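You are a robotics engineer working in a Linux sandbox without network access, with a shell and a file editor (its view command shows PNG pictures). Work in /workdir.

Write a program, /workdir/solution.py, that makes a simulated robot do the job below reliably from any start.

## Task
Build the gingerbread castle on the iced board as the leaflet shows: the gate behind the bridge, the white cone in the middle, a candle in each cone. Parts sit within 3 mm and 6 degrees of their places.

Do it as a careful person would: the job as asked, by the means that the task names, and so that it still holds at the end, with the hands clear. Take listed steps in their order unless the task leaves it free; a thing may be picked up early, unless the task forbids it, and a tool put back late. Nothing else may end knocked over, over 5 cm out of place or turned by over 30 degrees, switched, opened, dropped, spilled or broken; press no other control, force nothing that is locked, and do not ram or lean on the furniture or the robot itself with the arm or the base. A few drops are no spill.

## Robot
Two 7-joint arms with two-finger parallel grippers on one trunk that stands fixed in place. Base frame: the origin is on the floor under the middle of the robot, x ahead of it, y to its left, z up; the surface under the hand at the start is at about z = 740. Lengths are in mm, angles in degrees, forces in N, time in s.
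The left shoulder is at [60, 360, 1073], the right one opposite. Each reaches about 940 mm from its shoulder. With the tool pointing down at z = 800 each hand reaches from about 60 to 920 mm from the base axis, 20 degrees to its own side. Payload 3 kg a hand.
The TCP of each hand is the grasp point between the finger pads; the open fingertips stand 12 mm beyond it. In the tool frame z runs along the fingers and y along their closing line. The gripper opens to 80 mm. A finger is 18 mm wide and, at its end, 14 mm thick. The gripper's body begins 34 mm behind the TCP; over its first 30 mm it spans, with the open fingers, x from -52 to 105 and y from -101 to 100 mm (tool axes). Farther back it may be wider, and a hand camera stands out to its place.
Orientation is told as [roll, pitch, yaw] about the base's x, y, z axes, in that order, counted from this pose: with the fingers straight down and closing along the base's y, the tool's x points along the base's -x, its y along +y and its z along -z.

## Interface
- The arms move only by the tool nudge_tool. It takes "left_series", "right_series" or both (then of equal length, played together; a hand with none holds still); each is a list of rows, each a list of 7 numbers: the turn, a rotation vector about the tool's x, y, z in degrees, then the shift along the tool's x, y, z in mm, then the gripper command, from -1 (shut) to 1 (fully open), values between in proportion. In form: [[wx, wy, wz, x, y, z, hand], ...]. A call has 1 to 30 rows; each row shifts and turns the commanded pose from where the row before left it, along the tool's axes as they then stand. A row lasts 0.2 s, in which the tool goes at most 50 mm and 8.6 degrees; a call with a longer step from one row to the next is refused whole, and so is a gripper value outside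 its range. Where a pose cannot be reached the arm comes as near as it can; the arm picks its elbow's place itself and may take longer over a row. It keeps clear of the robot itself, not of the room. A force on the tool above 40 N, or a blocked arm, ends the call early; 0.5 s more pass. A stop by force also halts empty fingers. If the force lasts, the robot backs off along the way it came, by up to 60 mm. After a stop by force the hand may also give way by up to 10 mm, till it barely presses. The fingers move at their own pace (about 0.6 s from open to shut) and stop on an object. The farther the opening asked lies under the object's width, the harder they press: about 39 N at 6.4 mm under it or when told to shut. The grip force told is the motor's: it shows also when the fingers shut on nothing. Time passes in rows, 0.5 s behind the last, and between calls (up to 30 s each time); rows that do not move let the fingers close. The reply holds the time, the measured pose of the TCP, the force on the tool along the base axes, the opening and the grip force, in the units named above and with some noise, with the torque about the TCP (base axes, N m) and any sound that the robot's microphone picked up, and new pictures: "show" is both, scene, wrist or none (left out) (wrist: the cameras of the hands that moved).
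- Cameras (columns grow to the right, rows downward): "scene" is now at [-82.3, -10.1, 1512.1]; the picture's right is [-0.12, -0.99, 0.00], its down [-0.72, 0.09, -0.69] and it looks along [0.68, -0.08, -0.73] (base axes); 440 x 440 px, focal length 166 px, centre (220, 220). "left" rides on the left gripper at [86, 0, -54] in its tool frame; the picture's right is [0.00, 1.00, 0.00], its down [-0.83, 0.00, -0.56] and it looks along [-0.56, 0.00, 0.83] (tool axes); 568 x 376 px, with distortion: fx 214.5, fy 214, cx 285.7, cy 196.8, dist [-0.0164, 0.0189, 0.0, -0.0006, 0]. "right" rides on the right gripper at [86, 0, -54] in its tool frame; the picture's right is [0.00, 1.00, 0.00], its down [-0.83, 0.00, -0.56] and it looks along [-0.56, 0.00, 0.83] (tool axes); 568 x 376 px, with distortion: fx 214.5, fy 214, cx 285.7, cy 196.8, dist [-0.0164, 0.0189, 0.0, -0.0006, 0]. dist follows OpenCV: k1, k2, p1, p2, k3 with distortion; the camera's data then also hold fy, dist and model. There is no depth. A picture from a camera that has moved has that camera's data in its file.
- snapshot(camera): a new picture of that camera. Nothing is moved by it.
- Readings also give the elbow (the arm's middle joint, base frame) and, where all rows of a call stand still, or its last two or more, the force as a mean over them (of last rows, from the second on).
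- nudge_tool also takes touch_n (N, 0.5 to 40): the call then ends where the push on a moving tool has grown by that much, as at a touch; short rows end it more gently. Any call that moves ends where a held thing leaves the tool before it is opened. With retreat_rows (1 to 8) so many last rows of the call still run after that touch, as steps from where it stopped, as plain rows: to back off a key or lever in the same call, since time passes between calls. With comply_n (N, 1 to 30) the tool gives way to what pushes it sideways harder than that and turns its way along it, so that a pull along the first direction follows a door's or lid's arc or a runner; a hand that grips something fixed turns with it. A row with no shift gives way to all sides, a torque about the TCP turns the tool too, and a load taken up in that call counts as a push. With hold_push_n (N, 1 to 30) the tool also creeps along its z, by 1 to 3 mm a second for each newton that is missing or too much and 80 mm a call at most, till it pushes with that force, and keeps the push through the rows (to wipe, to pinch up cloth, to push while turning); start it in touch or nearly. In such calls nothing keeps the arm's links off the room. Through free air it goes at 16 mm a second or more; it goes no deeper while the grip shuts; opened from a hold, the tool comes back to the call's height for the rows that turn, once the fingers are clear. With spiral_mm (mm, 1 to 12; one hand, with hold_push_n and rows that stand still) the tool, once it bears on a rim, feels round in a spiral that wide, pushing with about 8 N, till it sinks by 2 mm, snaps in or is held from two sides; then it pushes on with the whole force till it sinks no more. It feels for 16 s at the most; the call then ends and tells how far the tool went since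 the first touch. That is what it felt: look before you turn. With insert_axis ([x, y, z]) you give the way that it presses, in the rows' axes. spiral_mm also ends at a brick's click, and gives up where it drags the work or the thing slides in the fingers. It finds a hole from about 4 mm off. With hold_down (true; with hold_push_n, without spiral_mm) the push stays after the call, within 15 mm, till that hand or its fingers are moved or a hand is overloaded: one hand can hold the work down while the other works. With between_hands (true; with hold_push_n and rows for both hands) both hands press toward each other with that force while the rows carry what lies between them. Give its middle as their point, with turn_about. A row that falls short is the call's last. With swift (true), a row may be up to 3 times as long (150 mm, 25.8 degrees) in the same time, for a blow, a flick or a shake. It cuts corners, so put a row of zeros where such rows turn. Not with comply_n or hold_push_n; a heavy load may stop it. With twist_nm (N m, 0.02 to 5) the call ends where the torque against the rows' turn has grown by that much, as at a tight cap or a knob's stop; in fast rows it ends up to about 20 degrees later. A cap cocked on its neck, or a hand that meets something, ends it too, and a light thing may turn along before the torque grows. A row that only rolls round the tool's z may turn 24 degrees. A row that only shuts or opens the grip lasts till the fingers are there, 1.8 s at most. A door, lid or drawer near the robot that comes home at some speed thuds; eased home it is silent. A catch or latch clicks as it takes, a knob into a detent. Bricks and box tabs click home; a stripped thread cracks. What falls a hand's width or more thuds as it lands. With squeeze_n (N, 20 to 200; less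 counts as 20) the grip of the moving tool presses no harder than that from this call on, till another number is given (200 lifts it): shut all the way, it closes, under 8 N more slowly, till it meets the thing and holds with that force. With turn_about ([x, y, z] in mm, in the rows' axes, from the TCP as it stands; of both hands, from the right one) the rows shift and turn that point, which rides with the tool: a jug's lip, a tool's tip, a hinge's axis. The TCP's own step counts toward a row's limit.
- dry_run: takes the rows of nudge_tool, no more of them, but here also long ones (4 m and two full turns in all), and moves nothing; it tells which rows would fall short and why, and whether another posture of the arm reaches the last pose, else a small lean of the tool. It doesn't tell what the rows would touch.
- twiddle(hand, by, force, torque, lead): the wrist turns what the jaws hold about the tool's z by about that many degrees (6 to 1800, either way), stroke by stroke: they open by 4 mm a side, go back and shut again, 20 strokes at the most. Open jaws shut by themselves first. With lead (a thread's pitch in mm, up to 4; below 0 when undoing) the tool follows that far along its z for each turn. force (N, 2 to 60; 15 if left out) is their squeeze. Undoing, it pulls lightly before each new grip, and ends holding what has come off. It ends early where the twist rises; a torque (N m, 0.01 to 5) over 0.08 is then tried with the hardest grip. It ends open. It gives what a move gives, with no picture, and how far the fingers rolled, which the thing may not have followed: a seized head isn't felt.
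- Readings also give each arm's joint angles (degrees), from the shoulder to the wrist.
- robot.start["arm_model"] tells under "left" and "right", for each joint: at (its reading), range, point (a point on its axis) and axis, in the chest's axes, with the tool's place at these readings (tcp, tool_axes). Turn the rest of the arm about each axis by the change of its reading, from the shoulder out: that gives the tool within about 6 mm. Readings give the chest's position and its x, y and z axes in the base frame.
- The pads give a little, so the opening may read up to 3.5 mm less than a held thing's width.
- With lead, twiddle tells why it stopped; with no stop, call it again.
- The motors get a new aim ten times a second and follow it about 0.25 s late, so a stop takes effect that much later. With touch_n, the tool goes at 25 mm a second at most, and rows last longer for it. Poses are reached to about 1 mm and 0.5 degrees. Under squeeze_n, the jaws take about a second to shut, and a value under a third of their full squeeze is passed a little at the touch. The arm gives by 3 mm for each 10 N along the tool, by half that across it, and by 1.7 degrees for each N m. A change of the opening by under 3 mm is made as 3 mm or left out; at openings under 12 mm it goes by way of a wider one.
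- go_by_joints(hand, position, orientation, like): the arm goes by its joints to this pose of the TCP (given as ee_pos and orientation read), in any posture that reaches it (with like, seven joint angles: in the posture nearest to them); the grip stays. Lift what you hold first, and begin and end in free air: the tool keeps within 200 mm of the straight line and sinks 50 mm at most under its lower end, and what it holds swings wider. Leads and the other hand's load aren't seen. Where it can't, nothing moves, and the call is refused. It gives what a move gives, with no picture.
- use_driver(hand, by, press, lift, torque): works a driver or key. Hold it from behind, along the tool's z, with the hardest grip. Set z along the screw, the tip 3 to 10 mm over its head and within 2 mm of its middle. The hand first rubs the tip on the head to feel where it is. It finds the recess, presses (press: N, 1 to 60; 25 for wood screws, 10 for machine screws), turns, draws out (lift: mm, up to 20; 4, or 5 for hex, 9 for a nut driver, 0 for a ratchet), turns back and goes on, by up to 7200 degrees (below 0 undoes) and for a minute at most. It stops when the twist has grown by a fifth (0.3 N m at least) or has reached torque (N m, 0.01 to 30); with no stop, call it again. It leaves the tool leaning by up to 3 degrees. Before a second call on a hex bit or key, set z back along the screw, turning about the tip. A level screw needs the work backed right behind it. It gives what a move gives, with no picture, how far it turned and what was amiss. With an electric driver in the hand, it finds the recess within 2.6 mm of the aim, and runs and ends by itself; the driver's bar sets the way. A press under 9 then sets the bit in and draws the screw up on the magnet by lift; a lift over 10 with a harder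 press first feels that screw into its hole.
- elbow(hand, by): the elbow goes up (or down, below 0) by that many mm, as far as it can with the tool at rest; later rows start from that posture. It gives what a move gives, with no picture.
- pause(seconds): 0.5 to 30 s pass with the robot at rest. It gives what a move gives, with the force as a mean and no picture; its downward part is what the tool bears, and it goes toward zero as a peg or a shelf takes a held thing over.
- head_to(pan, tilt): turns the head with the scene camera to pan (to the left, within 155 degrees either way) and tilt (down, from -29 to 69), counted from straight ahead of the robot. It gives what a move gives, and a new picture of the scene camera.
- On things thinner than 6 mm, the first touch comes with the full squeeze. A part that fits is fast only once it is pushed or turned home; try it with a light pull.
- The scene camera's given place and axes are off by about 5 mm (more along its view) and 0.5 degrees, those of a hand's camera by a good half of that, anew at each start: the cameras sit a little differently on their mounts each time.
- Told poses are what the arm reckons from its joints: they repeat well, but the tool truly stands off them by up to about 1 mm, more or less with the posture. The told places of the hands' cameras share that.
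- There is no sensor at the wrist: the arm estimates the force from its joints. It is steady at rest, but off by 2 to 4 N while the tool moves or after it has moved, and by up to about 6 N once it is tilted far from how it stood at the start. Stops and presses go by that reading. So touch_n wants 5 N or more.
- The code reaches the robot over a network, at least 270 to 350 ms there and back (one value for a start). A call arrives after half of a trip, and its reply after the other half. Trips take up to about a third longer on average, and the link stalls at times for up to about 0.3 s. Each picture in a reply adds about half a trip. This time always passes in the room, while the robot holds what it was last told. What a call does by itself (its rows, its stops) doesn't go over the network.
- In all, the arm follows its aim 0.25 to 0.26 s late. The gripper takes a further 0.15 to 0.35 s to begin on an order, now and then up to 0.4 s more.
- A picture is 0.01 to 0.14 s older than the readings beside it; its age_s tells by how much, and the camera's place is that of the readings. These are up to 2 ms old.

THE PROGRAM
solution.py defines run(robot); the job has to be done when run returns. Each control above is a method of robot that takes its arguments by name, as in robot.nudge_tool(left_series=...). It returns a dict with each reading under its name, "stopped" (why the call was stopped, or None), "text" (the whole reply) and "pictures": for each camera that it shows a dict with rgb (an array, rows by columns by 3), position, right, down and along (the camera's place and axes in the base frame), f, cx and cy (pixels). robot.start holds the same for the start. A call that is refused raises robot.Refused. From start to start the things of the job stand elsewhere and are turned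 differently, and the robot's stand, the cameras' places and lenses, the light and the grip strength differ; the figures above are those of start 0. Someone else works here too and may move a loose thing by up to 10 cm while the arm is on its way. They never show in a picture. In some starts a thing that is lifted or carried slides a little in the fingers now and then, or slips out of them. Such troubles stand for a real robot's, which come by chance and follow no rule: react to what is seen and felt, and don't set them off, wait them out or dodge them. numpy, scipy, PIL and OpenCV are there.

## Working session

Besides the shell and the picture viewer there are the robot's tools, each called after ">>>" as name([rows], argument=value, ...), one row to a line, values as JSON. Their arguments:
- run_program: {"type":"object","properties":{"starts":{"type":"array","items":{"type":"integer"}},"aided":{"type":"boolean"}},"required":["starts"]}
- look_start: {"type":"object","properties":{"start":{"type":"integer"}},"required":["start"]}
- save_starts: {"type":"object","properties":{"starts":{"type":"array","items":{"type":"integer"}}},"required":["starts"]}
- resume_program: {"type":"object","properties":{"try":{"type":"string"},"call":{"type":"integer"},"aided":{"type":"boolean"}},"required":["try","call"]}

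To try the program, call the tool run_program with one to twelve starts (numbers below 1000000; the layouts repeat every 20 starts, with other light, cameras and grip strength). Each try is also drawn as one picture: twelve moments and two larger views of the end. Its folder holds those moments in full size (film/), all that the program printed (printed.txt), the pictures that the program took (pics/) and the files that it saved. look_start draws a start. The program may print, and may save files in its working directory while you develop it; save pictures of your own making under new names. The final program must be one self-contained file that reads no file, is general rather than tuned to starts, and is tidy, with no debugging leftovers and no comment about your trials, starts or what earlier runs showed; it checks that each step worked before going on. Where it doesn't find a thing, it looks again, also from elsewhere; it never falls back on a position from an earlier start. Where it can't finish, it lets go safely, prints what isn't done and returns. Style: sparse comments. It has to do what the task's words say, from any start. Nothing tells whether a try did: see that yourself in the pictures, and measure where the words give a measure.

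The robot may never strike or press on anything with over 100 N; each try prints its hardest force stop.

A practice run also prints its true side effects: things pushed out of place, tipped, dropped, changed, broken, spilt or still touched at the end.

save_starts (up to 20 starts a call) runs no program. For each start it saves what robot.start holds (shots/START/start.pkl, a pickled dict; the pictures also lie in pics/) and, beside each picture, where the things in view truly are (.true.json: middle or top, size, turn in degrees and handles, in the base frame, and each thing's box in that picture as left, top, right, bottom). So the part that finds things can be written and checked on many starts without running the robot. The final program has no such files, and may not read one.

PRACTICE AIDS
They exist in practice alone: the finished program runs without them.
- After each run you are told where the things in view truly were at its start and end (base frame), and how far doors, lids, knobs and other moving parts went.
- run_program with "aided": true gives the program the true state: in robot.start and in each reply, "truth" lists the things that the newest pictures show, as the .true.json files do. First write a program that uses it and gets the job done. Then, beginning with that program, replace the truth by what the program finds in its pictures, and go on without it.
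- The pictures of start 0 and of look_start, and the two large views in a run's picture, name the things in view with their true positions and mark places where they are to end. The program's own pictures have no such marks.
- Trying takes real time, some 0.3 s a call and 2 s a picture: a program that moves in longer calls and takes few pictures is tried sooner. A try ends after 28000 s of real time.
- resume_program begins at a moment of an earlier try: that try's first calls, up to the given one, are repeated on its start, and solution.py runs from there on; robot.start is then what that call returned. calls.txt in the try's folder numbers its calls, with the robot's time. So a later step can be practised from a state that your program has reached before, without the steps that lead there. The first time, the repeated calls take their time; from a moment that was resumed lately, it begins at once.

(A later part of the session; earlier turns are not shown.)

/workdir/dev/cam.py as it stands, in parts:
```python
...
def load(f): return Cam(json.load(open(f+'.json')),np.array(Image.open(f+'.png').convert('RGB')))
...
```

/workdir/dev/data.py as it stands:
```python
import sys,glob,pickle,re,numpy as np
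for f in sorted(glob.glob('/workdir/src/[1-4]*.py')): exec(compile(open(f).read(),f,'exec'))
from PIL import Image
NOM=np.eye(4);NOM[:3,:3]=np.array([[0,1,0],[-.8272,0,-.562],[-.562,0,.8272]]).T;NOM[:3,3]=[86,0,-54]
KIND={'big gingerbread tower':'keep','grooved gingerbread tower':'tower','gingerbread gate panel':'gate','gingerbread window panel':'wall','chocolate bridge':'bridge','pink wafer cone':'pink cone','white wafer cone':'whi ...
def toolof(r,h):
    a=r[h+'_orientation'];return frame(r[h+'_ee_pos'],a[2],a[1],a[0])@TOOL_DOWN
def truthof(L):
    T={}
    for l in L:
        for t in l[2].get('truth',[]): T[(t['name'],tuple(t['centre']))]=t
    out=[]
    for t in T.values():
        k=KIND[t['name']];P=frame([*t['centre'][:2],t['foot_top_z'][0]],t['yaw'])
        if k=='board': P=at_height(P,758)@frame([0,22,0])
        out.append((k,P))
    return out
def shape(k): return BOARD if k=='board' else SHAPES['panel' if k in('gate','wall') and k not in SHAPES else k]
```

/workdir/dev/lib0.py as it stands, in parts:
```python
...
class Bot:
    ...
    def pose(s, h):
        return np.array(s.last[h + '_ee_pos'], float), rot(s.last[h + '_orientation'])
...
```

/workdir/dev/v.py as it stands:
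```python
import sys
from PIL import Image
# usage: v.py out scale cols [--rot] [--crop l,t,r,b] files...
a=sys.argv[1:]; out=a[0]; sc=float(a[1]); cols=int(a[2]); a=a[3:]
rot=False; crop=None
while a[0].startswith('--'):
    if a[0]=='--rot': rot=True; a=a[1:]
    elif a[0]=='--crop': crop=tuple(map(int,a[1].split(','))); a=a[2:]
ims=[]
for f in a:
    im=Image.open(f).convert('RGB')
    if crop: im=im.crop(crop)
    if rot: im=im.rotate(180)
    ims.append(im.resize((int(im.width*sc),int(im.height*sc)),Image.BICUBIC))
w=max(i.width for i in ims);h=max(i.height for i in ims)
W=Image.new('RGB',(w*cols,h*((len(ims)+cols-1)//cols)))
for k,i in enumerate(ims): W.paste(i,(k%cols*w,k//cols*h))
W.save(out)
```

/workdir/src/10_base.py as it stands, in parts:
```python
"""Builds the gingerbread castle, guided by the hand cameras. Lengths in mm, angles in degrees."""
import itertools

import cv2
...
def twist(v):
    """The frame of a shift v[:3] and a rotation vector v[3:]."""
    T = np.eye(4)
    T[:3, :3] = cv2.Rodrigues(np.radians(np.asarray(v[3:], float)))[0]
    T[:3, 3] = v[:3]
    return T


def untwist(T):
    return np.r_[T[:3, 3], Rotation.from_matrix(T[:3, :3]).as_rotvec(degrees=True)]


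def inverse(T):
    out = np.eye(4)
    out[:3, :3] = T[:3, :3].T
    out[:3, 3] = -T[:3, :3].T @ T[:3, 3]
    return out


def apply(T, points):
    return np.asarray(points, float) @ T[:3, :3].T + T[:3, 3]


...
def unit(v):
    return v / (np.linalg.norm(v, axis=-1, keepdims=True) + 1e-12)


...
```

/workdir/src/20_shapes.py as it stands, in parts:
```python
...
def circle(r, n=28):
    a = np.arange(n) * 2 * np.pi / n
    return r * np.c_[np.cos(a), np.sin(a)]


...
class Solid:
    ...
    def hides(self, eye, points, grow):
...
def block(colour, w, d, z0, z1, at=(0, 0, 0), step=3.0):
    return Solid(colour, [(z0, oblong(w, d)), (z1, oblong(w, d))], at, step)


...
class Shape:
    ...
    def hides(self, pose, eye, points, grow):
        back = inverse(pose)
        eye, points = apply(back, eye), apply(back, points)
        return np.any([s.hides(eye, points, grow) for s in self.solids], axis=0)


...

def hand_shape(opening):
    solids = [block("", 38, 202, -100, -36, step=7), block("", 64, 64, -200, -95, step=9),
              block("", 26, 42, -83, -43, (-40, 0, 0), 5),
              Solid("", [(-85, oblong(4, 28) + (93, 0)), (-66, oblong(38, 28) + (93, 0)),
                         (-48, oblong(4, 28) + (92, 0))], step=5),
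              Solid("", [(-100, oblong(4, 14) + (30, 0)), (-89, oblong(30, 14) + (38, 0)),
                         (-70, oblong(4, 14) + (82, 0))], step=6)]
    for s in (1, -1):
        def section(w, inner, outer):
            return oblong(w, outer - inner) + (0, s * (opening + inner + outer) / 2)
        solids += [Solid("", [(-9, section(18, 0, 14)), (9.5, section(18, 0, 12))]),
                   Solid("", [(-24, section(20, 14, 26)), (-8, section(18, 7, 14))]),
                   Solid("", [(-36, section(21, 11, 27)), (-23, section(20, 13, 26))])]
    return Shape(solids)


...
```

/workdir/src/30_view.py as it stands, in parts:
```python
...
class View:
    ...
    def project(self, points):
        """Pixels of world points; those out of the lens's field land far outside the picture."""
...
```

View /workdir/dev/a.png

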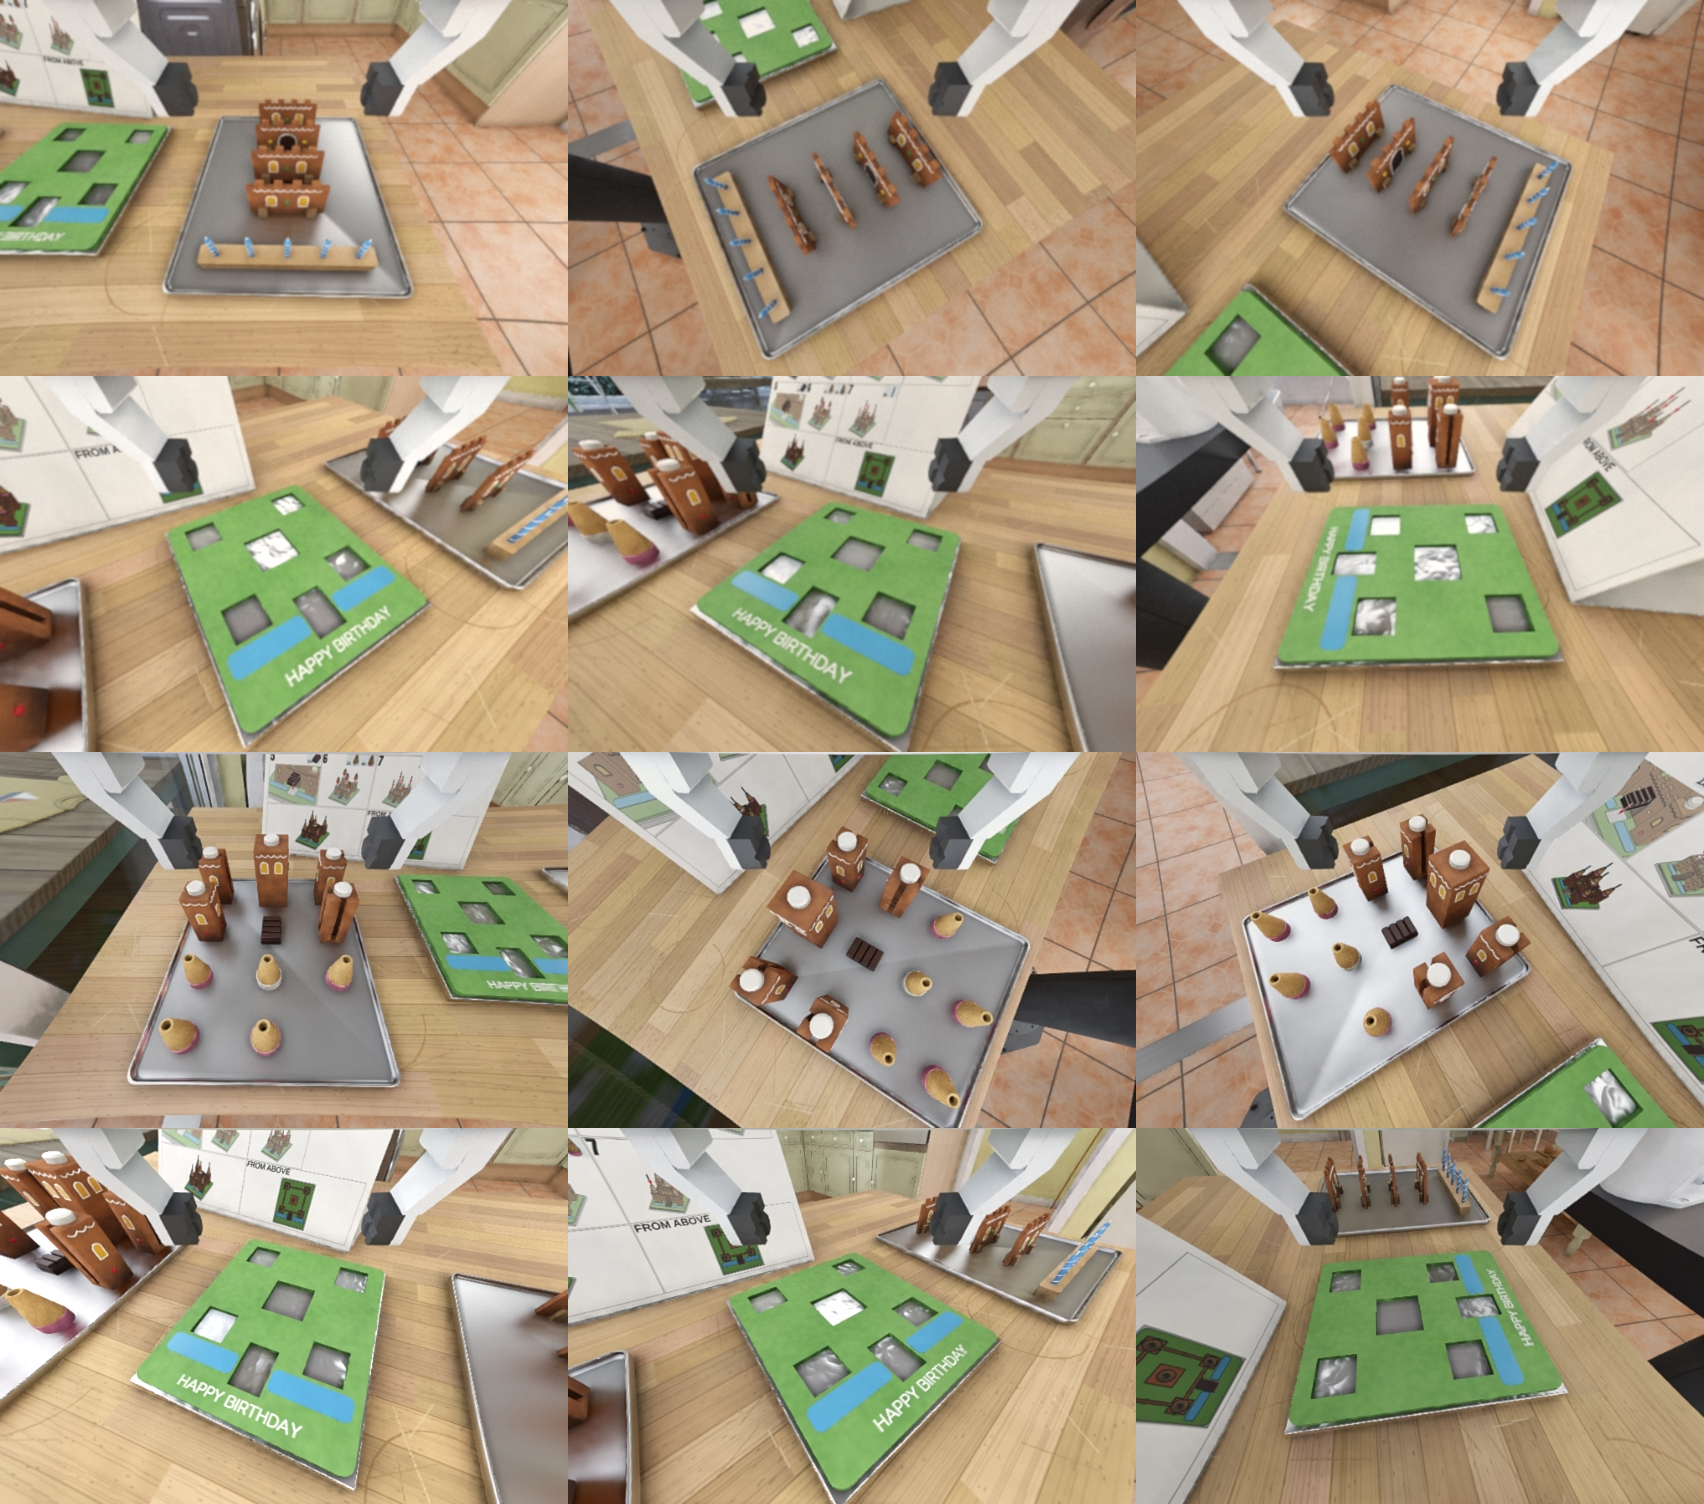

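```bash
cd /workdir/runs/005_start0/pics; python3 /workdir/dev/v.py /workdir/dev/a.png 1 3 --rot 025_left.png 027_left.png 030_left.png 045_left.png 047_left.png 051_left.png 057_left.png 075_left.png 093_right.png 098_right.png 118_right.png 127_right.png
```

```text
(no output)
```

View /workdir/dev/a.png

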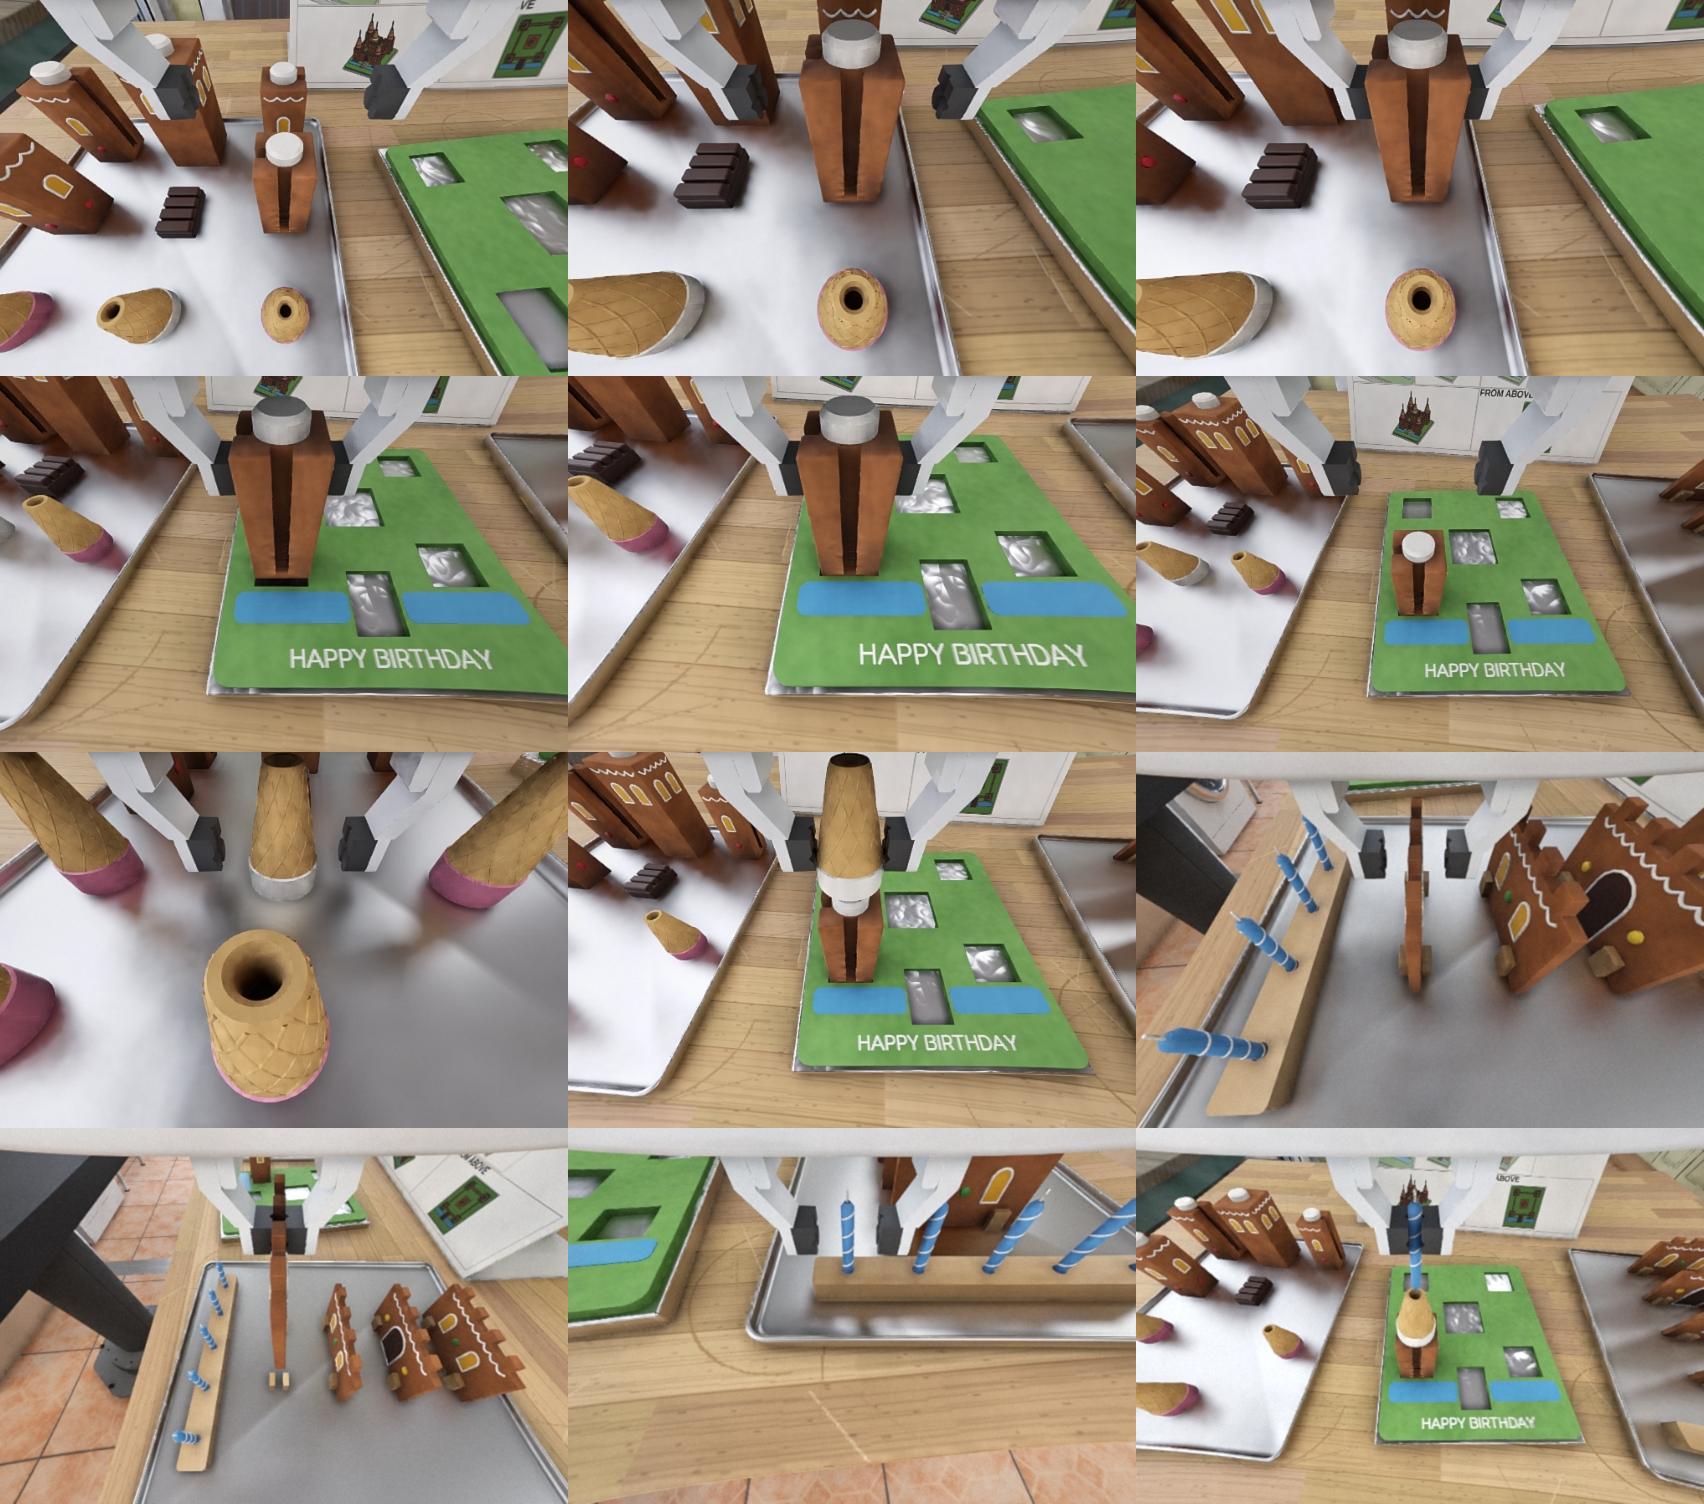

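```bash
cd /workdir; cat > dev/col.py <<'E'
exec(open('/workdir/dev/data.py').read())
import collections
def labels(v,things):
    lab=np.zeros(v.rgb.shape[:2],np.uint8);names=['']
    items=[]
    for k,P in things:
        for s in shape(k).solids: items.append((np.linalg.norm(apply(P,s.middle)-v.pose[:3,3])+(1e4 if k=='board' else 0),s,P))
        if k=='board':
            for w,d,at in POCKETS: items.append((9e3,block('pocket',w,d,-.1,0,at),P))
            for w,d,at in MOATS: items.append((9e3,block('moat',w-6,d-3,-.1,0,at),P))
            items.append((9e3,block('text',170,30,-.1,0,(0,-122,0)),P))
    for sh,T in v.hand:
        for i,s in enumerate(sh.solids[5:]): 
            s.colour='finger' if i%3==1 else 'x';items.append((i%3==1,s,T))
    for d,s,P in sorted(items,key=lambda t:-t[0]):
        W=apply(P,s.corners)
        if ((W-v.pose[:3,3])@v.pose[:3,2]).min()<5: continue
        if s.colour not in names: names.append(s.colour)
        cv2.fillConvexPoly(lab,cv2.convexHull(v.project(W).round().astype(np.int32)),names.index(s.colour))
    return lab,names
if __name__=='__main__':
  for st in (3,7,8,14,17,19):
    L=pickle.load(open(f'/workdir/runs/006_start{st}/log.pkl','rb'));T=truthof(L)
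    for h in ('left','right'):
        S=collections.defaultdict(list)
        for n,c,r,last in L:
            if c!=h: continue
            tool=toolof(last,c);v=View(r['pictures'][c],tool@NOM,80,tool)
            lab,names=labels(v,T)
            for i,nm in enumerate(names):
                m=cv2.erode((lab==i).astype(np.uint8),np.ones((3,3) if nm in('blue','pink','white') else (5,5)))>0
                S[nm].append(v.rgb[m])
        out=[]
        for nm in ('green','moat','crust','wafer','pink','blue','cocoa','white','finger'):
            if nm not in S: continue
            x=np.vstack(S[nm]);l=np.log(x+10)
            if len(x)<10: continue
            out.append('%s %.2f %.2f %3.0f'%(nm,np.median(l[:,0]-l[:,1]),np.median(l[:,2]-l[:,1]),np.median(x.mean(1))))
        print(st,h[0],len(T),' | '.join(out))
E
python3 dev/col.py
```

```text
3 l 19 green -0.31 -0.51 126 | moat -0.54 0.20 150 | crust 0.39 -0.33  87 | wafer 0.20 -0.40 142 | pink 0.25 0.09 116 | blue -0.17 0.15 143 | cocoa 0.24 -0.03  53 | white 0.00 -0.01 218 | finger -0.03 0.01 205
3 r 19 green -0.26 -0.48 134 | moat -0.47 0.20 158 | crust 0.45 -0.32  89 | wafer 0.25 -0.41 139 | pink 0.55 0.20 110 | blue -0.02 0.10 140 | cocoa 0.15 0.05  79 | white 0.06 -0.01 188 | finger 0.02 0.04 204
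7 l 19 green -0.31 -0.53 122 | moat -0.55 0.20 164 | crust 0.41 -0.35  90 | wafer 0.22 -0.44 135 | pink 0.51 0.18  98 | blue -0.19 0.16 145 | cocoa 0.27 -0.06  52 | white 0.01 -0.02 225 | finger -0.01 0.01 192
7 r 19 green -0.28 -0.54 134 | moat -0.54 0.17 166 | crust 0.43 -0.37  86 | wafer 0.26 -0.48 122 | pink 0.54 0.15  88 | blue -0.12 0.11 151 | cocoa 0.19 -0.02  46 | white 0.05 -0.07 176 | finger 0.01 -0.02 200
8 l 19 green -0.33 -0.50 157 | moat -0.56 0.20 190 | crust 0.40 -0.32 111 | wafer 0.19 -0.38 175 | pink 0.38 0.15 131 | blue 0.05 -0.03 174 | cocoa 0.23 -0.03  66 | white 0.00 0.00 254 | finger -0.02 0.00 248
8 r 19 green -0.30 -0.51 140 | moat -0.55 0.21 173 | crust 0.43 -0.35  92 | wafer 0.25 -0.45 126 | pink 0.54 0.19  95 | blue 0.05 -0.03 148 | cocoa 0.12 0.03  68 | white 0.03 -0.03 198 | finger -0.01 0.02 196
14 l 19 green -0.30 -0.51 108 | moat -0.56 0.22 132 | crust 0.42 -0.33  69 | wafer 0.22 -0.42 106 | pink 0.46 0.18  80 | blue -0.25 0.22 122 | cocoa 0.26 -0.04  40 | white 0.00 -0.00 193 | finger -0.02 0.03 168
14 r 19 green -0.25 -0.52 124 | moat -0.49 0.18 152 | crust 0.49 -0.39  74 | wafer 0.28 -0.47 112 | pink 0.58 0.20  83 | blue -0.08 0.12 127 | cocoa 0.22 0.00  37 | white 0.06 -0.04 172 | finger 0.03 -0.00 186
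17 l 19 green -0.26 -0.51 146 | moat -0.50 0.17 182 | crust 0.42 -0.35 103 | wafer 0.21 -0.42 152 | pink 0.51 0.16 116 | blue -0.14 0.13 174 | cocoa 0.28 -0.06  51 | white 0.03 -0.03 236 | finger 0.00 0.00 213
17 r 19 green -0.36 -0.44 142 | moat -0.60 0.23 171 | crust 0.33 -0.31  94 | wafer 0.13 -0.38 142 | pink 0.42 0.24 109 | blue -0.02 -0.01 164 | cocoa 0.12 0.04  36 | white -0.05 0.01 186 | finger -0.09 0.06 210
19 l 19 green -0.31 -0.51 130 | moat -0.55 0.20 166 | crust 0.40 -0.33  92 | wafer 0.21 -0.39 130 | pink 0.44 0.14 100 | blue -0.20 0.18 150 | cocoa 0.23 -0.03  52 | white 0.00 -0.01 218 | finger -0.02 0.02 198
19 r 19 green -0.29 -0.49 145 | moat -0.53 0.20 181 | crust 0.41 -0.34  99 | wafer 0.23 -0.44 145 | pink 0.47 0.14 134 | blue -0.14 0.15 159 | cocoa 0.05 0.00 128 | white 0.02 -0.03 206 | finger -0.00 0.01 209
```

```bash
cd /workdir; cat > src/30_view.py <<'E'


# ---------------------------------------------------------------- pictures

GREEN = np.array([-0.29, -0.51])
NEUTRAL = (np.zeros(2), 135.0)


def chroma(rgb):
    level = np.log(rgb + 10)
    return level[..., 0] - level[..., 1], level[..., 2] - level[..., 1]


def ramp(x, none, full):
    return np.clip((x - none) / (full - none), 0, 1)


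def colours(rgb, balance):
    """How far each pixel has each of the colours, from 0 to 1."""
    cast, level = balance
    red, blue = chroma(rgb)
    red, blue, light = red - cast[0], blue - cast[1], rgb.mean(-1) / level
    tint = np.hypot(red, blue)
    green = ramp(red, -0.06, -0.18) * ramp(blue, -0.1, -0.3)
    return {
        "green": green,
        "icing": green * ramp(light, 0.35, 0.6),
        "blue": ramp(blue - red, 0.15, 0.4) * ramp(red, 0.05, -0.1),
        "crust": ramp(red, 0.25, 0.36) * ramp(blue, -0.1, -0.22) * ramp(light, 1.35, 1.1),
        "wafer": ramp(blue, -0.27, -0.38) * ramp(red, 0.0, 0.1) * ramp(red, 0.42, 0.32),
        "pink": ramp(red + blue, 0.25, 0.45) * ramp(blue, -0.05, 0.05),
        "cocoa": ramp(light, 0.75, 0.55) * ramp(red, 0.06, 0.15) * ramp(blue, -0.22, -0.13) * ramp(blue, 0.14, 0.06),
        "white": ramp(tint, 0.2, 0.1) * ramp(light, 0.7, 1.0),
        "window": ramp(blue, -0.55, -0.7) * ramp(red, 0.0, 0.1),
        "dark": ramp(light, 0.5, 0.3),
    }


def lookup(image, pixels):
    """Interpolated values of an image at pixels; zero outside it."""
    flat = pixels.reshape(-1, 2).astype(np.float32)
    rows = np.zeros((-(-max(len(flat), 1) // 512) * 512, 2), np.float32)
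    rows[:len(flat)] = flat
    values = cv2.remap(image, rows.reshape(-1, 512, 2), None, cv2.INTER_LINEAR)
    return values.reshape(len(rows), -1)[:len(flat)].reshape(pixels.shape[:-1] + image.shape[2:])


class View:
    """A picture, the pose of its camera and the hand that shows in it."""

    def __init__(self, picture, pose, balance=NEUTRAL, tool=None, opening=None):
        self.rgb = np.asarray(picture["rgb"], np.float32)
        self.size = np.array(self.rgb.shape[1::-1])
        self.focal = np.array([picture["f"], picture.get("fy", picture["f"])])
        self.centre = np.array([picture["cx"], picture["cy"]]) - 0.5
        self.dist = np.asarray(picture.get("dist", np.zeros(5)), float)
        self.pose, self.tool = pose, tool
        self.hand = [] if tool is None else [(hand_shape(round(opening)), tool)]
        self.set_balance(balance)

    def set_balance(self, balance):
        self.balance = balance
        self.maps = {k: np.float32(m) for k, m in colours(cv2.GaussianBlur(self.rgb, (0, 0), 0.6), balance).items()}

    @property
    def eye(self):
        return self.pose[:3, 3]

    def project(self, points):
        """Pixels of world points; those out of the lens's field land far outside the picture."""
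        P = (points - self.eye) @ self.pose[:3, :3]
        depth = np.maximum(P[..., 2], 1e-3)
        x, y = np.clip(P[..., 0] / depth, -2, 2), np.clip(P[..., 1] / depth, -2, 2)
        k1, k2, p1, p2, k3 = self.dist
        r = x * x + y * y
        gain = 1 + r * (k1 + r * (k2 + r * k3))
        u = x * gain + 2 * p1 * x * y + p2 * (r + 2 * x * x)
        v = y * gain + 2 * p2 * x * y + p1 * (r + 2 * y * y)
        return np.stack([u, v], -1) * self.focal + self.centre

    def on_level(self, pixels, z):
        """Where the rays of these pixels meet the height z."""
        flat = (np.asarray(pixels, float) - self.centre) / self.focal
        flat = cv2.undistortPoints(flat[:, None], np.eye(3), self.dist)[:, 0]
        ray = np.c_[flat, np.ones(len(flat))] @ self.pose[:3, :3].T
        return self.eye + ray * ((z - self.eye[2]) / np.minimum(ray[:, 2], -1e-3))[:, None]

    def inside(self, pixels, margin=0):
        return ((pixels >= margin) & (pixels <= self.size - 1 - margin)).all(-1)

    def sees(self, points, others=(), margin=2):
        seen = self.inside(self.project(points), margin)
        for shape, pose in [*self.hand, *others]:
            seen[seen] = ~shape.hides(pose, self.eye, points[seen], 1.0)
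        return seen
E
python3 - <<'E'
s=open('/workdir/src/10_base.py').read()
s=s.replace("import itertools\n","import functools\nimport itertools\n")
open('/workdir/src/10_base.py','w').write(s)
s=open('/workdir/src/20_shapes.py').read()
s=s.replace("def hand_shape(opening):","@functools.lru_cache(None)\ndef hand_shape(opening):")
open('/workdir/src/20_shapes.py','w').write(s)
E
cat >> dev/data.py <<'E'
PAL={'green':(0,120,0),'icing':(0,110,0),'blue':(0,80,255),'crust':(255,60,0),'wafer':(220,200,0),'pink':(255,0,200),'cocoa':(0,200,200),'white':(90,90,90),'window':(0,0,255)}
def classpic(v): return np.clip(sum(v.maps[k][...,None]*np.array(c) for k,c in PAL.items()),0,255).astype(np.uint8)
def montage(ims,cols,out='/workdir/dev/a.png',sc=1,rot=True):
    ims=[cv2.resize(np.ascontiguousarray(i[::-1,::-1] if rot else i).astype(np.uint8),None,fx=sc,fy=sc,interpolation=cv2.INTER_CUBIC) for i in ims]
    h=max(i.shape[0] for i in ims);w=max(i.shape[1] for i in ims);W=np.zeros((h*-(-len(ims)//cols),w*cols,3),np.uint8)
    for k,i in enumerate(ims): W[k//cols*h:k//cols*h+i.shape[0],k%cols*w:k%cols*w+i.shape[1]]=i
    Image.fromarray(W).save(out)
def loadrun(d): return pickle.load(open(f'/workdir/runs/{d}/log.pkl','rb'))
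def viewof(l,mount=NOM,bal=NEUTRAL):
    n,c,r,last=l;tool=toolof(last,c);return View(r['pictures'][c],tool@mount,bal,tool,last[c+'_opening'])
def greenbal(vs):
    x=np.vstack([v.rgb[v.maps['icing']>.9] for v in vs]);return np.median(chroma(x),axis=1)-GREEN,np.median(x.mean(1))
E
cat > dev/t.py <<'E'
exec(open('/workdir/dev/data.py').read())
ims=[]
for d,idx in (('006_start17',[0,1]),('006_start8',[6,7]),('005_start0',[0,6,15,20,28])):
    L=loadrun(d)
    for i in idx:
        bal=greenbal([viewof(l) for l in L if l[1]==L[i][1]])
        v=viewof(L[i],NOM,bal);ims.append(classpic(v))
montage(ims,3)
E
python3 dev/t.py
```

```text
(no output)
```

View /workdir/dev/a.png

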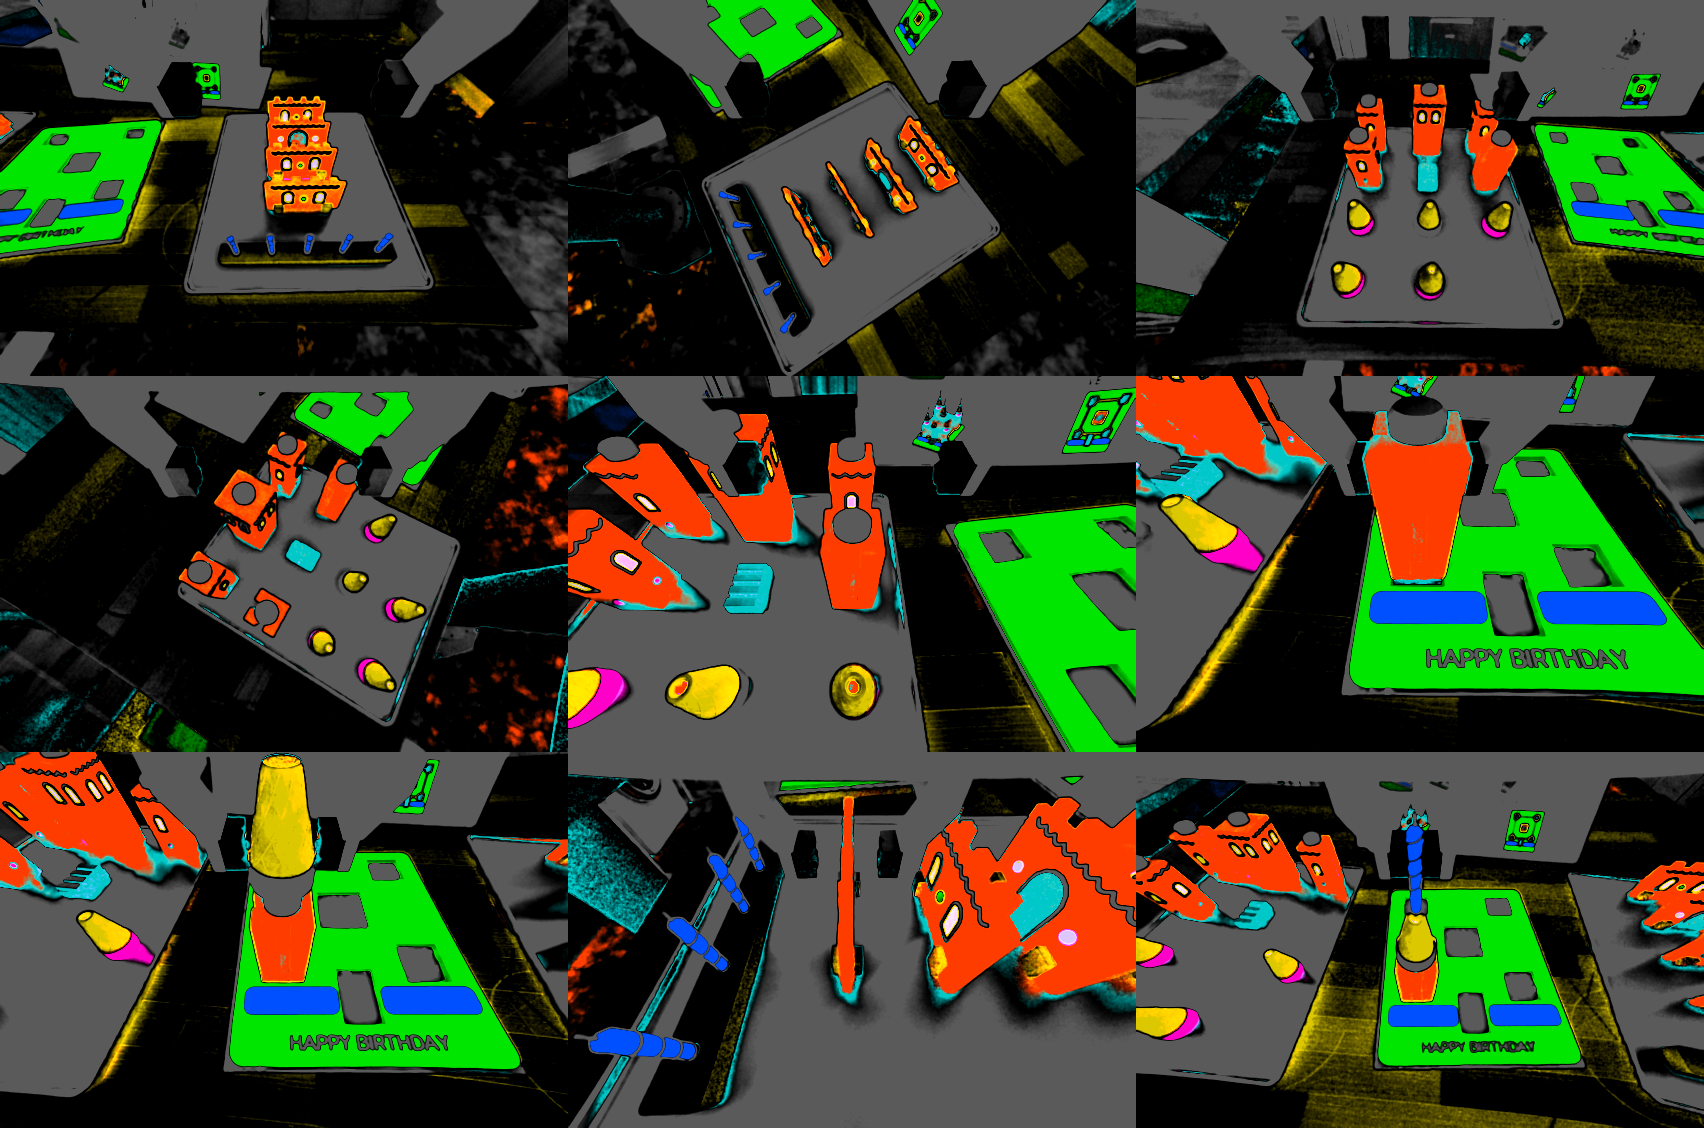

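```bash
cd /workdir; cat > src/40_fit.py <<'E'


# ---------------------------------------------------------------- fitting shapes to pictures

FLAT = (20, 20, 0.05, 0.02, 0.02, 20)
ROUND = (20, 20, 0.05, 0.02, 0.02, 0.01)


def outline(view, shape, pose, others):
    """The points of the shape's outline that show in the view, their outward normals and colours."""
    eye = apply(inverse(pose), view.eye)
    at, tangent, first, second = shape.edges.transpose(1, 0, 2)
    facing = [((eye - at) * n).sum(1) > 0 for n in (first, second)]
    index = np.flatnonzero(np.where(shape.painted, facing[0], facing[0] != facing[1]))
    out = unit(np.cross(tangent[index], at[index] - eye))
    away = np.where(shape.painted[index, None], second[index], first[index] + second[index])
    out *= np.sign((out * away).sum(1))[:, None]
    points, colour = apply(pose, at[index]), shape.colours[index]
    pixel = np.linalg.norm(points - view.eye, axis=1, keepdims=True) / view.focal[0]
    beside = points + 1.5 * pixel * (out @ pose[:3, :3].T)
    keep = view.sees(points, others, 4) & view.sees(beside, others, 4)
    keep &= ~shape.hides(pose, view.eye, points, -0.3)
    for other, place in [(shape, pose), *others]:
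        back = inverse(place)
        for solid in other.solids:
            same = keep & (colour == solid.colour)
            if same.any():
                far = apply(back, 4 * beside[same] - 3 * view.eye)
                keep[same] = ~solid.hides(apply(back, view.eye), far, 0)
    points, index = points[keep], index[keep]
    pixels = view.project(points)
    step = view.project(points + tangent[index] @ pose[:3, :3].T * 0.1) - pixels
    normals = unit(step[:, ::-1] * (1, -1))
    normals *= np.sign((normals * (view.project(beside[keep]) - pixels)).sum(1))[:, None]
    return points, normals, colour[keep], np.clip(np.linalg.norm(step, axis=1) * 15, 0.05, 1)


def find_edges(view, pixels, normals, colour, reach):
    """Signed distances in pixels to where each point's colour ends, and how clear that edge is."""
    n = int(reach * 2)
    steps = np.arange(-n - 4, n + 5) / 2
    track = pixels[:, None] + normals[:, None] * steps[:, None]
    rgb, own = lookup(view.rgb, track), np.zeros(track.shape[:2])
    for c in set(colour):
        own[colour == c] = lookup(view.maps[c], track[colour == c])
    slope = np.linalg.norm(rgb[:, 4:] - rgb[:, :-4], axis=2) + np.linalg.norm(rgb[:, 3:-1] - rgb[:, 1:-3], axis=2)
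    before, here, after = slope[:, 1:-3], slope[:, 2:-2], slope[:, 3:-1]
    ends = np.clip(np.maximum(own[:, :-8], own[:, 1:-7]) - np.minimum(own[:, 8:], own[:, 7:-1]), 0, 1)
    clear = ends * ramp(here, 10, 70) * (here >= before) * (here > after)
    clear *= view.inside(track[:, :-8], 1) & view.inside(track[:, 8:], 1)
    rows, best = np.arange(len(pixels)), (clear * (1 - 0.6 * (steps[4:-4] / (reach + 1)) ** 2)).argmax(1)
    a, b, c = before[rows, best], here[rows, best], after[rows, best]
    return steps[4:-4][best] + np.clip((c - a) / (4 * (2 * b - a - c) + 1e-6), -0.3, 0.3), clear[rows, best]


def motion_rates(points, gradient, about):
    """How an edge moves in the picture with each part of a twist in the frame about."""
    local = gradient @ about[:3, :3]
    return np.c_[local, np.radians(np.cross(apply(inverse(about), points), local))]


class Fit:
    """The pose near a guess at which a shape's outline lies on the edges in the views.

    sigma tells how far the guess may be off, along and round the axes of about (or its own).
    With lens_sigma, the same twist of every view's camera is found too and applied to the views.
    """

    def __init__(self, views, shape, guess, sigma, others=(), reaches=(8, 4, 2.5, 2), about=None, lens_sigma=None):
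        about = guess if about is None else about
        prior = np.diag(1 / np.square([*sigma, *(lens_sigma or [1e-3] * 6)]))
        cameras, x, self.pose = [v.pose for v in views], np.zeros(12), guess
        for reach in reaches:
            rates, gaps, weights, shares = [], [], [], []
            for view in views:
                points, normals, colour, share = outline(view, shape, self.pose, others)
                pixels = view.project(points)
                gap, clear = find_edges(view, pixels, normals, colour, reach)
                gradient = np.stack([((view.project(points + e) - pixels) * normals).sum(1) * 10
                                     for e in np.eye(3) / 10], 1)
                rates.append(np.c_[motion_rates(points, gradient, about @ twist(x[:6])),
                                   -motion_rates(points, gradient, view.pose)])
                gaps.append(gap)
                weights.append(clear * share)
                shares.append(share)
            rates, gaps, weights, shares = map(np.concatenate, (rates, gaps, weights, shares))
            step = np.zeros(12)
            for scale in np.geomspace(reach, max(0.4, reach / 6), 6):
                w = weights / (1 + ((gaps - rates @ step) / scale) ** 2) ** 2
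                grip = rates.T @ (rates * w[:, None]) + prior
                step = np.linalg.solve(grip, rates.T @ (w * gaps) - prior @ x)
            x += step
            self.pose = about @ twist(x[:6]) @ inverse(about) @ guess
            if lens_sigma:
                for view, camera in zip(views, cameras):
                    view.pose = camera @ twist(x[6:])
        near = np.exp(-(gaps - rates @ step) ** 2 / 1.5) * np.minimum(shares, 2.5 * weights)
        self.shift, self.lens = x[:6], twist(x[6:])
        self.doubt = np.sqrt(np.diag(np.linalg.inv(grip)))[:6]
        self.support = near.sum()
        self.share = self.support / (shares.sum() + 3)
E
cat > dev/t.py <<'E'
exec(open('/workdir/dev/data.py').read())
import time
np.set_printoptions(precision=2,suppress=True,linewidth=200)
def draw(v,items,others=()):
    S=3;im=cv2.resize(v.rgb.astype(np.uint8),None,fx=S,fy=S,interpolation=cv2.INTER_CUBIC)
    for i,(sh,P) in enumerate(items):
        p,n,c,s=outline(v,sh,P,[o for j,o in enumerate(items) if j!=i]);px=v.project(p);g,cl=find_edges(v,px,n,c,2)
        for q,gg,cc in zip(px,g,cl): cv2.circle(im,tuple(((q+.5)*S-.5).round().astype(int)),1,(0,255,255) if cc>.3 and abs(gg)<.7 else (255,255,0) if cc>.3 else (255,0,255),-1)
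    return im
def calibrate(L,h,T):
    vs=[viewof(l) for l in L if l[1]==h and l[0]=='cal'];bal=greenbal(vs)
    for v in vs:v.set_balance(bal)
    B=[P for k,P in T if k=='board'][0]
    f=Fit(vs,BOARD,B,(20,20,.3,.05,.05,5),reaches=(10,6,4,2.5,2,2),lens_sigma=(4,4,6,.7,.7,.7))
    return f,bal,vs,B
if __name__=='__main__':
  for st in (3,7,8,14,17,19):
    L=loadrun(f'006_start{st}');T=truthof(L)
    for h in ('left','right'):
        t=time.time();f,bal,vs,B=calibrate(L,h,T)
        print(st,h[0],f.shift,untwist(f.lens),'%.2f %d'%(f.share,f.support),f.doubt,'%.2fs'%(time.time()-t))
        vs=[viewof(l,NOM@f.lens,bal) for l in L if l[1]==h and l[0]=='survey']
        items=[(shape(k),P) for k,P in T if k!='board'];out=[]
        for k,P in T:
            if k=='board' or (P[1,3]>B[1,3])!=(h=='left'): continue
            g=Fit(vs,shape(k),P,ROUND if 'one' in k or k=='candle' else FLAT,[o for o in items if o[1] is not P],reaches=(4,2.5,2))
            d=g.pose[:3,3]-P[:3,3];out.append('%s %.1f %.1f %.1f q%.2f'%(k[:4],d[0],d[1],g.shift[5],g.share))
        print('    ',' | '.join(out))
        if st==7 and h=='left': im1=draw(vs[0],items+[(BOARD,f.pose)])
        if st==7 and h=='right': im2=draw(vs[1],items+[(BOARD,f.pose)])
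  montage([im1[100:1000,0:1300],im2[100:1000,300:1300]],1)
E
python3 dev/t.py
```

```text
3 l [0. 0. 0. 0. 0. 0.] [0. 0. 0. 0. 0. 0.] 0.00 0 [20.   20.    0.3   0.05  0.05  5.  ] 0.19s
     keep 0.0 -0.0 0.0 q0.00 | towe 0.0 -0.0 0.0 q0.00 | towe 0.0 -0.0 0.0 q0.00 | towe 0.0 -0.0 0.0 q0.00 | towe 0.0 -0.0 0.0 q0.00 | pink -0.0 0.0 0.0 q0.00 | pink 0.0 0.0 0.0 q0.00 | pink 0.0 -0.0 0.0 q0.00 | pink 0.0 -0.0 0.0 q0.00 | whit -0.0 -0.0 0.0 q0.00 | brid 0.0 -0.0 0.0 q0.00
3 r [0. 0. 0. 0. 0. 0.] [0. 0. 0. 0. 0. 0.] 0.00 0 [20.   20.    0.3   0.05  0.05  5.  ] 0.16s
     gate -0.0 -0.0 0.0 q0.00 | wall -0.0 -0.0 0.0 q0.00 | wall -0.0 -0.0 0.0 q0.00 | wall 0.0 -0.0 0.0 q0.00 | cand -0.0 0.0 0.0 q0.00 | cand -0.0 0.0 0.0 q0.00 | cand 0.0 -0.0 0.0 q0.00
7 l [0. 0. 0. 0. 0. 0.] [0. 0. 0. 0. 0. 0.] 0.00 0 [20.   20.    0.3   0.05  0.05  5.  ] 0.18s
     keep 0.0 0.0 0.0 q0.00 | towe 0.0 0.0 0.0 q0.00 | towe 0.0 0.0 0.0 q0.00 | towe 0.0 0.0 0.0 q0.00 | towe 0.0 0.0 0.0 q0.00 | pink 0.0 0.0 0.0 q0.00 | pink 0.0 0.0 0.0 q0.00 | pink 0.0 0.0 0.0 q0.00 | pink 0.0 0.0 0.0 q0.00 | whit 0.0 0.0 0.0 q0.00 | brid 0.0 0.0 0.0 q0.00
7 r [0. 0. 0. 0. 0. 0.] [0. 0. 0. 0. 0. 0.] 0.00 0 [20.   20.    0.3   0.05  0.05  5.  ] 0.15s
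     gate 0.0 0.0 0.0 q0.00 | wall -0.0 0.0 0.0 q0.00 | wall 0.0 0.0 0.0 q0.00 | wall 0.0 0.0 0.0 q0.00 | cand -0.0 0.0 0.0 q0.00 | cand -0.0 0.0 0.0 q0.00 | cand -0.0 0.0 0.0 q0.00
8 l [0. 0. 0. 0. 0. 0.] [0. 0. 0. 0. 0. 0.] 0.00 0 [20.   20.    0.3   0.05  0.05  5.  ] 0.15s
     keep 0.0 0.0 0.0 q0.00 | towe 0.0 0.0 0.0 q0.00 | towe 0.0 0.0 0.0 q0.00 | towe 0.0 0.0 0.0 q0.00 | towe 0.0 0.0 0.0 q0.00 | pink 0.0 0.0 0.0 q0.00 | pink 0.0 0.0 0.0 q0.00 | pink 0.0 0.0 0.0 q0.00 | pink 0.0 0.0 0.0 q0.00 | whit 0.0 0.0 0.0 q0.00 | brid 0.0 0.0 0.0 q0.00
8 r [0. 0. 0. 0. 0. 0.] [0. 0. 0. 0. 0. 0.] 0.00 0 [20.   20.    0.3   0.05  0.05  5.  ] 0.16s
     gate 0.0 -0.0 0.0 q0.00 | wall 0.0 0.0 0.0 q0.00 | wall 0.0 0.0 0.0 q0.00 | wall 0.0 0.0 0.0 q0.00 | cand 0.0 0.0 0.0 q0.00 | cand 0.0 -0.0 0.0 q0.00 | cand 0.0 0.0 0.0 q0.00
14 l [0. 0. 0. 0. 0. 0.] [0. 0. 0. 0. 0. 0.] 0.00 0 [20.   20.    0.3   0.05  0.05  5.  ] 0.15s
     keep 0.0 0.0 0.0 q0.00 | towe 0.0 0.0 0.0 q0.00 | towe 0.0 -0.0 0.0 q0.00 | towe -0.0 -0.0 0.0 q0.00 | towe -0.0 0.0 0.0 q0.00 | pink 0.0 0.0 0.0 q0.00 | pink 0.0 0.0 0.0 q0.00 | pink -0.0 0.0 0.0 q0.00 | pink 0.0 0.0 0.0 q0.00 | whit -0.0 0.0 0.0 q0.00 | brid 0.0 -0.0 0.0 q0.00
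14 r [0. 0. 0. 0. 0. 0.] [0. 0. 0. 0. 0. 0.] 0.00 0 [20.   20.    0.3   0.05  0.05  5.  ] 0.16s
     gate 0.0 0.0 0.0 q0.00 | wall 0.0 0.0 0.0 q0.00 | wall -0.0 0.0 0.0 q0.00 | wall 0.0 0.0 0.0 q0.00 | cand -0.0 0.0 0.0 q0.00 | cand -0.0 0.0 0.0 q0.00 | cand 0.0 0.0 0.0 q0.00
17 l [0. 0. 0. 0. 0. 0.] [0. 0. 0. 0. 0. 0.] 0.00 0 [20.   20.    0.3   0.05  0.05  5.  ] 0.16s
     keep 0.0 0.0 0.0 q0.00 | towe 0.0 0.0 0.0 q0.00 | towe -0.0 -0.0 0.0 q0.00 | towe -0.0 0.0 0.0 q0.00 | towe 0.0 0.0 0.0 q0.00 | pink 0.0 0.0 0.0 q0.00 | pink -0.0 -0.0 0.0 q0.00 | pink 0.0 0.0 0.0 q0.00 | pink 0.0 -0.0 0.0 q0.00 | whit 0.0 0.0 0.0 q0.00 | brid 0.0 0.0 0.0 q0.00
17 r [0. 0. 0. 0. 0. 0.] [0. 0. 0. 0. 0. 0.] 0.00 0 [20.   20.    0.3   0.05  0.05  5.  ] 0.15s
     gate -0.0 0.0 0.0 q0.00 | wall -0.0 0.0 0.0 q0.00 | wall 0.0 0.0 0.0 q0.00 | wall 0.0 0.0 0.0 q0.00 | cand -0.0 0.0 0.0 q0.00 | cand 0.0 0.0 0.0 q0.00 | cand 0.0 0.0 0.0 q0.00
19 l [0. 0. 0. 0. 0. 0.] [0. 0. 0. 0. 0. 0.] 0.00 0 [20.   20.    0.3   0.05  0.05  5.  ] 0.16s
     keep 0.0 -0.0 0.0 q0.00 | towe 0.0 -0.0 0.0 q0.00 | towe 0.0 -0.0 0.0 q0.00 | towe 0.0 0.0 0.0 q0.00 | towe 0.0 0.0 0.0 q0.00 | pink 0.0 0.0 0.0 q0.00 | pink 0.0 0.0 0.0 q0.00 | pink 0.0 -0.0 0.0 q0.00 | pink 0.0 -0.0 0.0 q0.00 | whit 0.0 -0.0 0.0 q0.00 | brid 0.0 -0.0 0.0 q0.00
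19 r [0. 0. 0. 0. 0. 0.] [0. 0. 0. 0. 0. 0.] 0.00 0 [20.   20.    0.3   0.05  0.05  5.  ] 0.16s
     gate -0.0 0.0 0.0 q0.00 | wall -0.0 0.0 0.0 q0.00 | wall 0.0 0.0 0.0 q0.00 | wall 0.0 0.0 0.0 q0.00 | cand -0.0 0.0 0.0 q0.00 | cand 0.0 0.0 0.0 q0.00 | cand -0.0 0.0 0.0 q0.00
```

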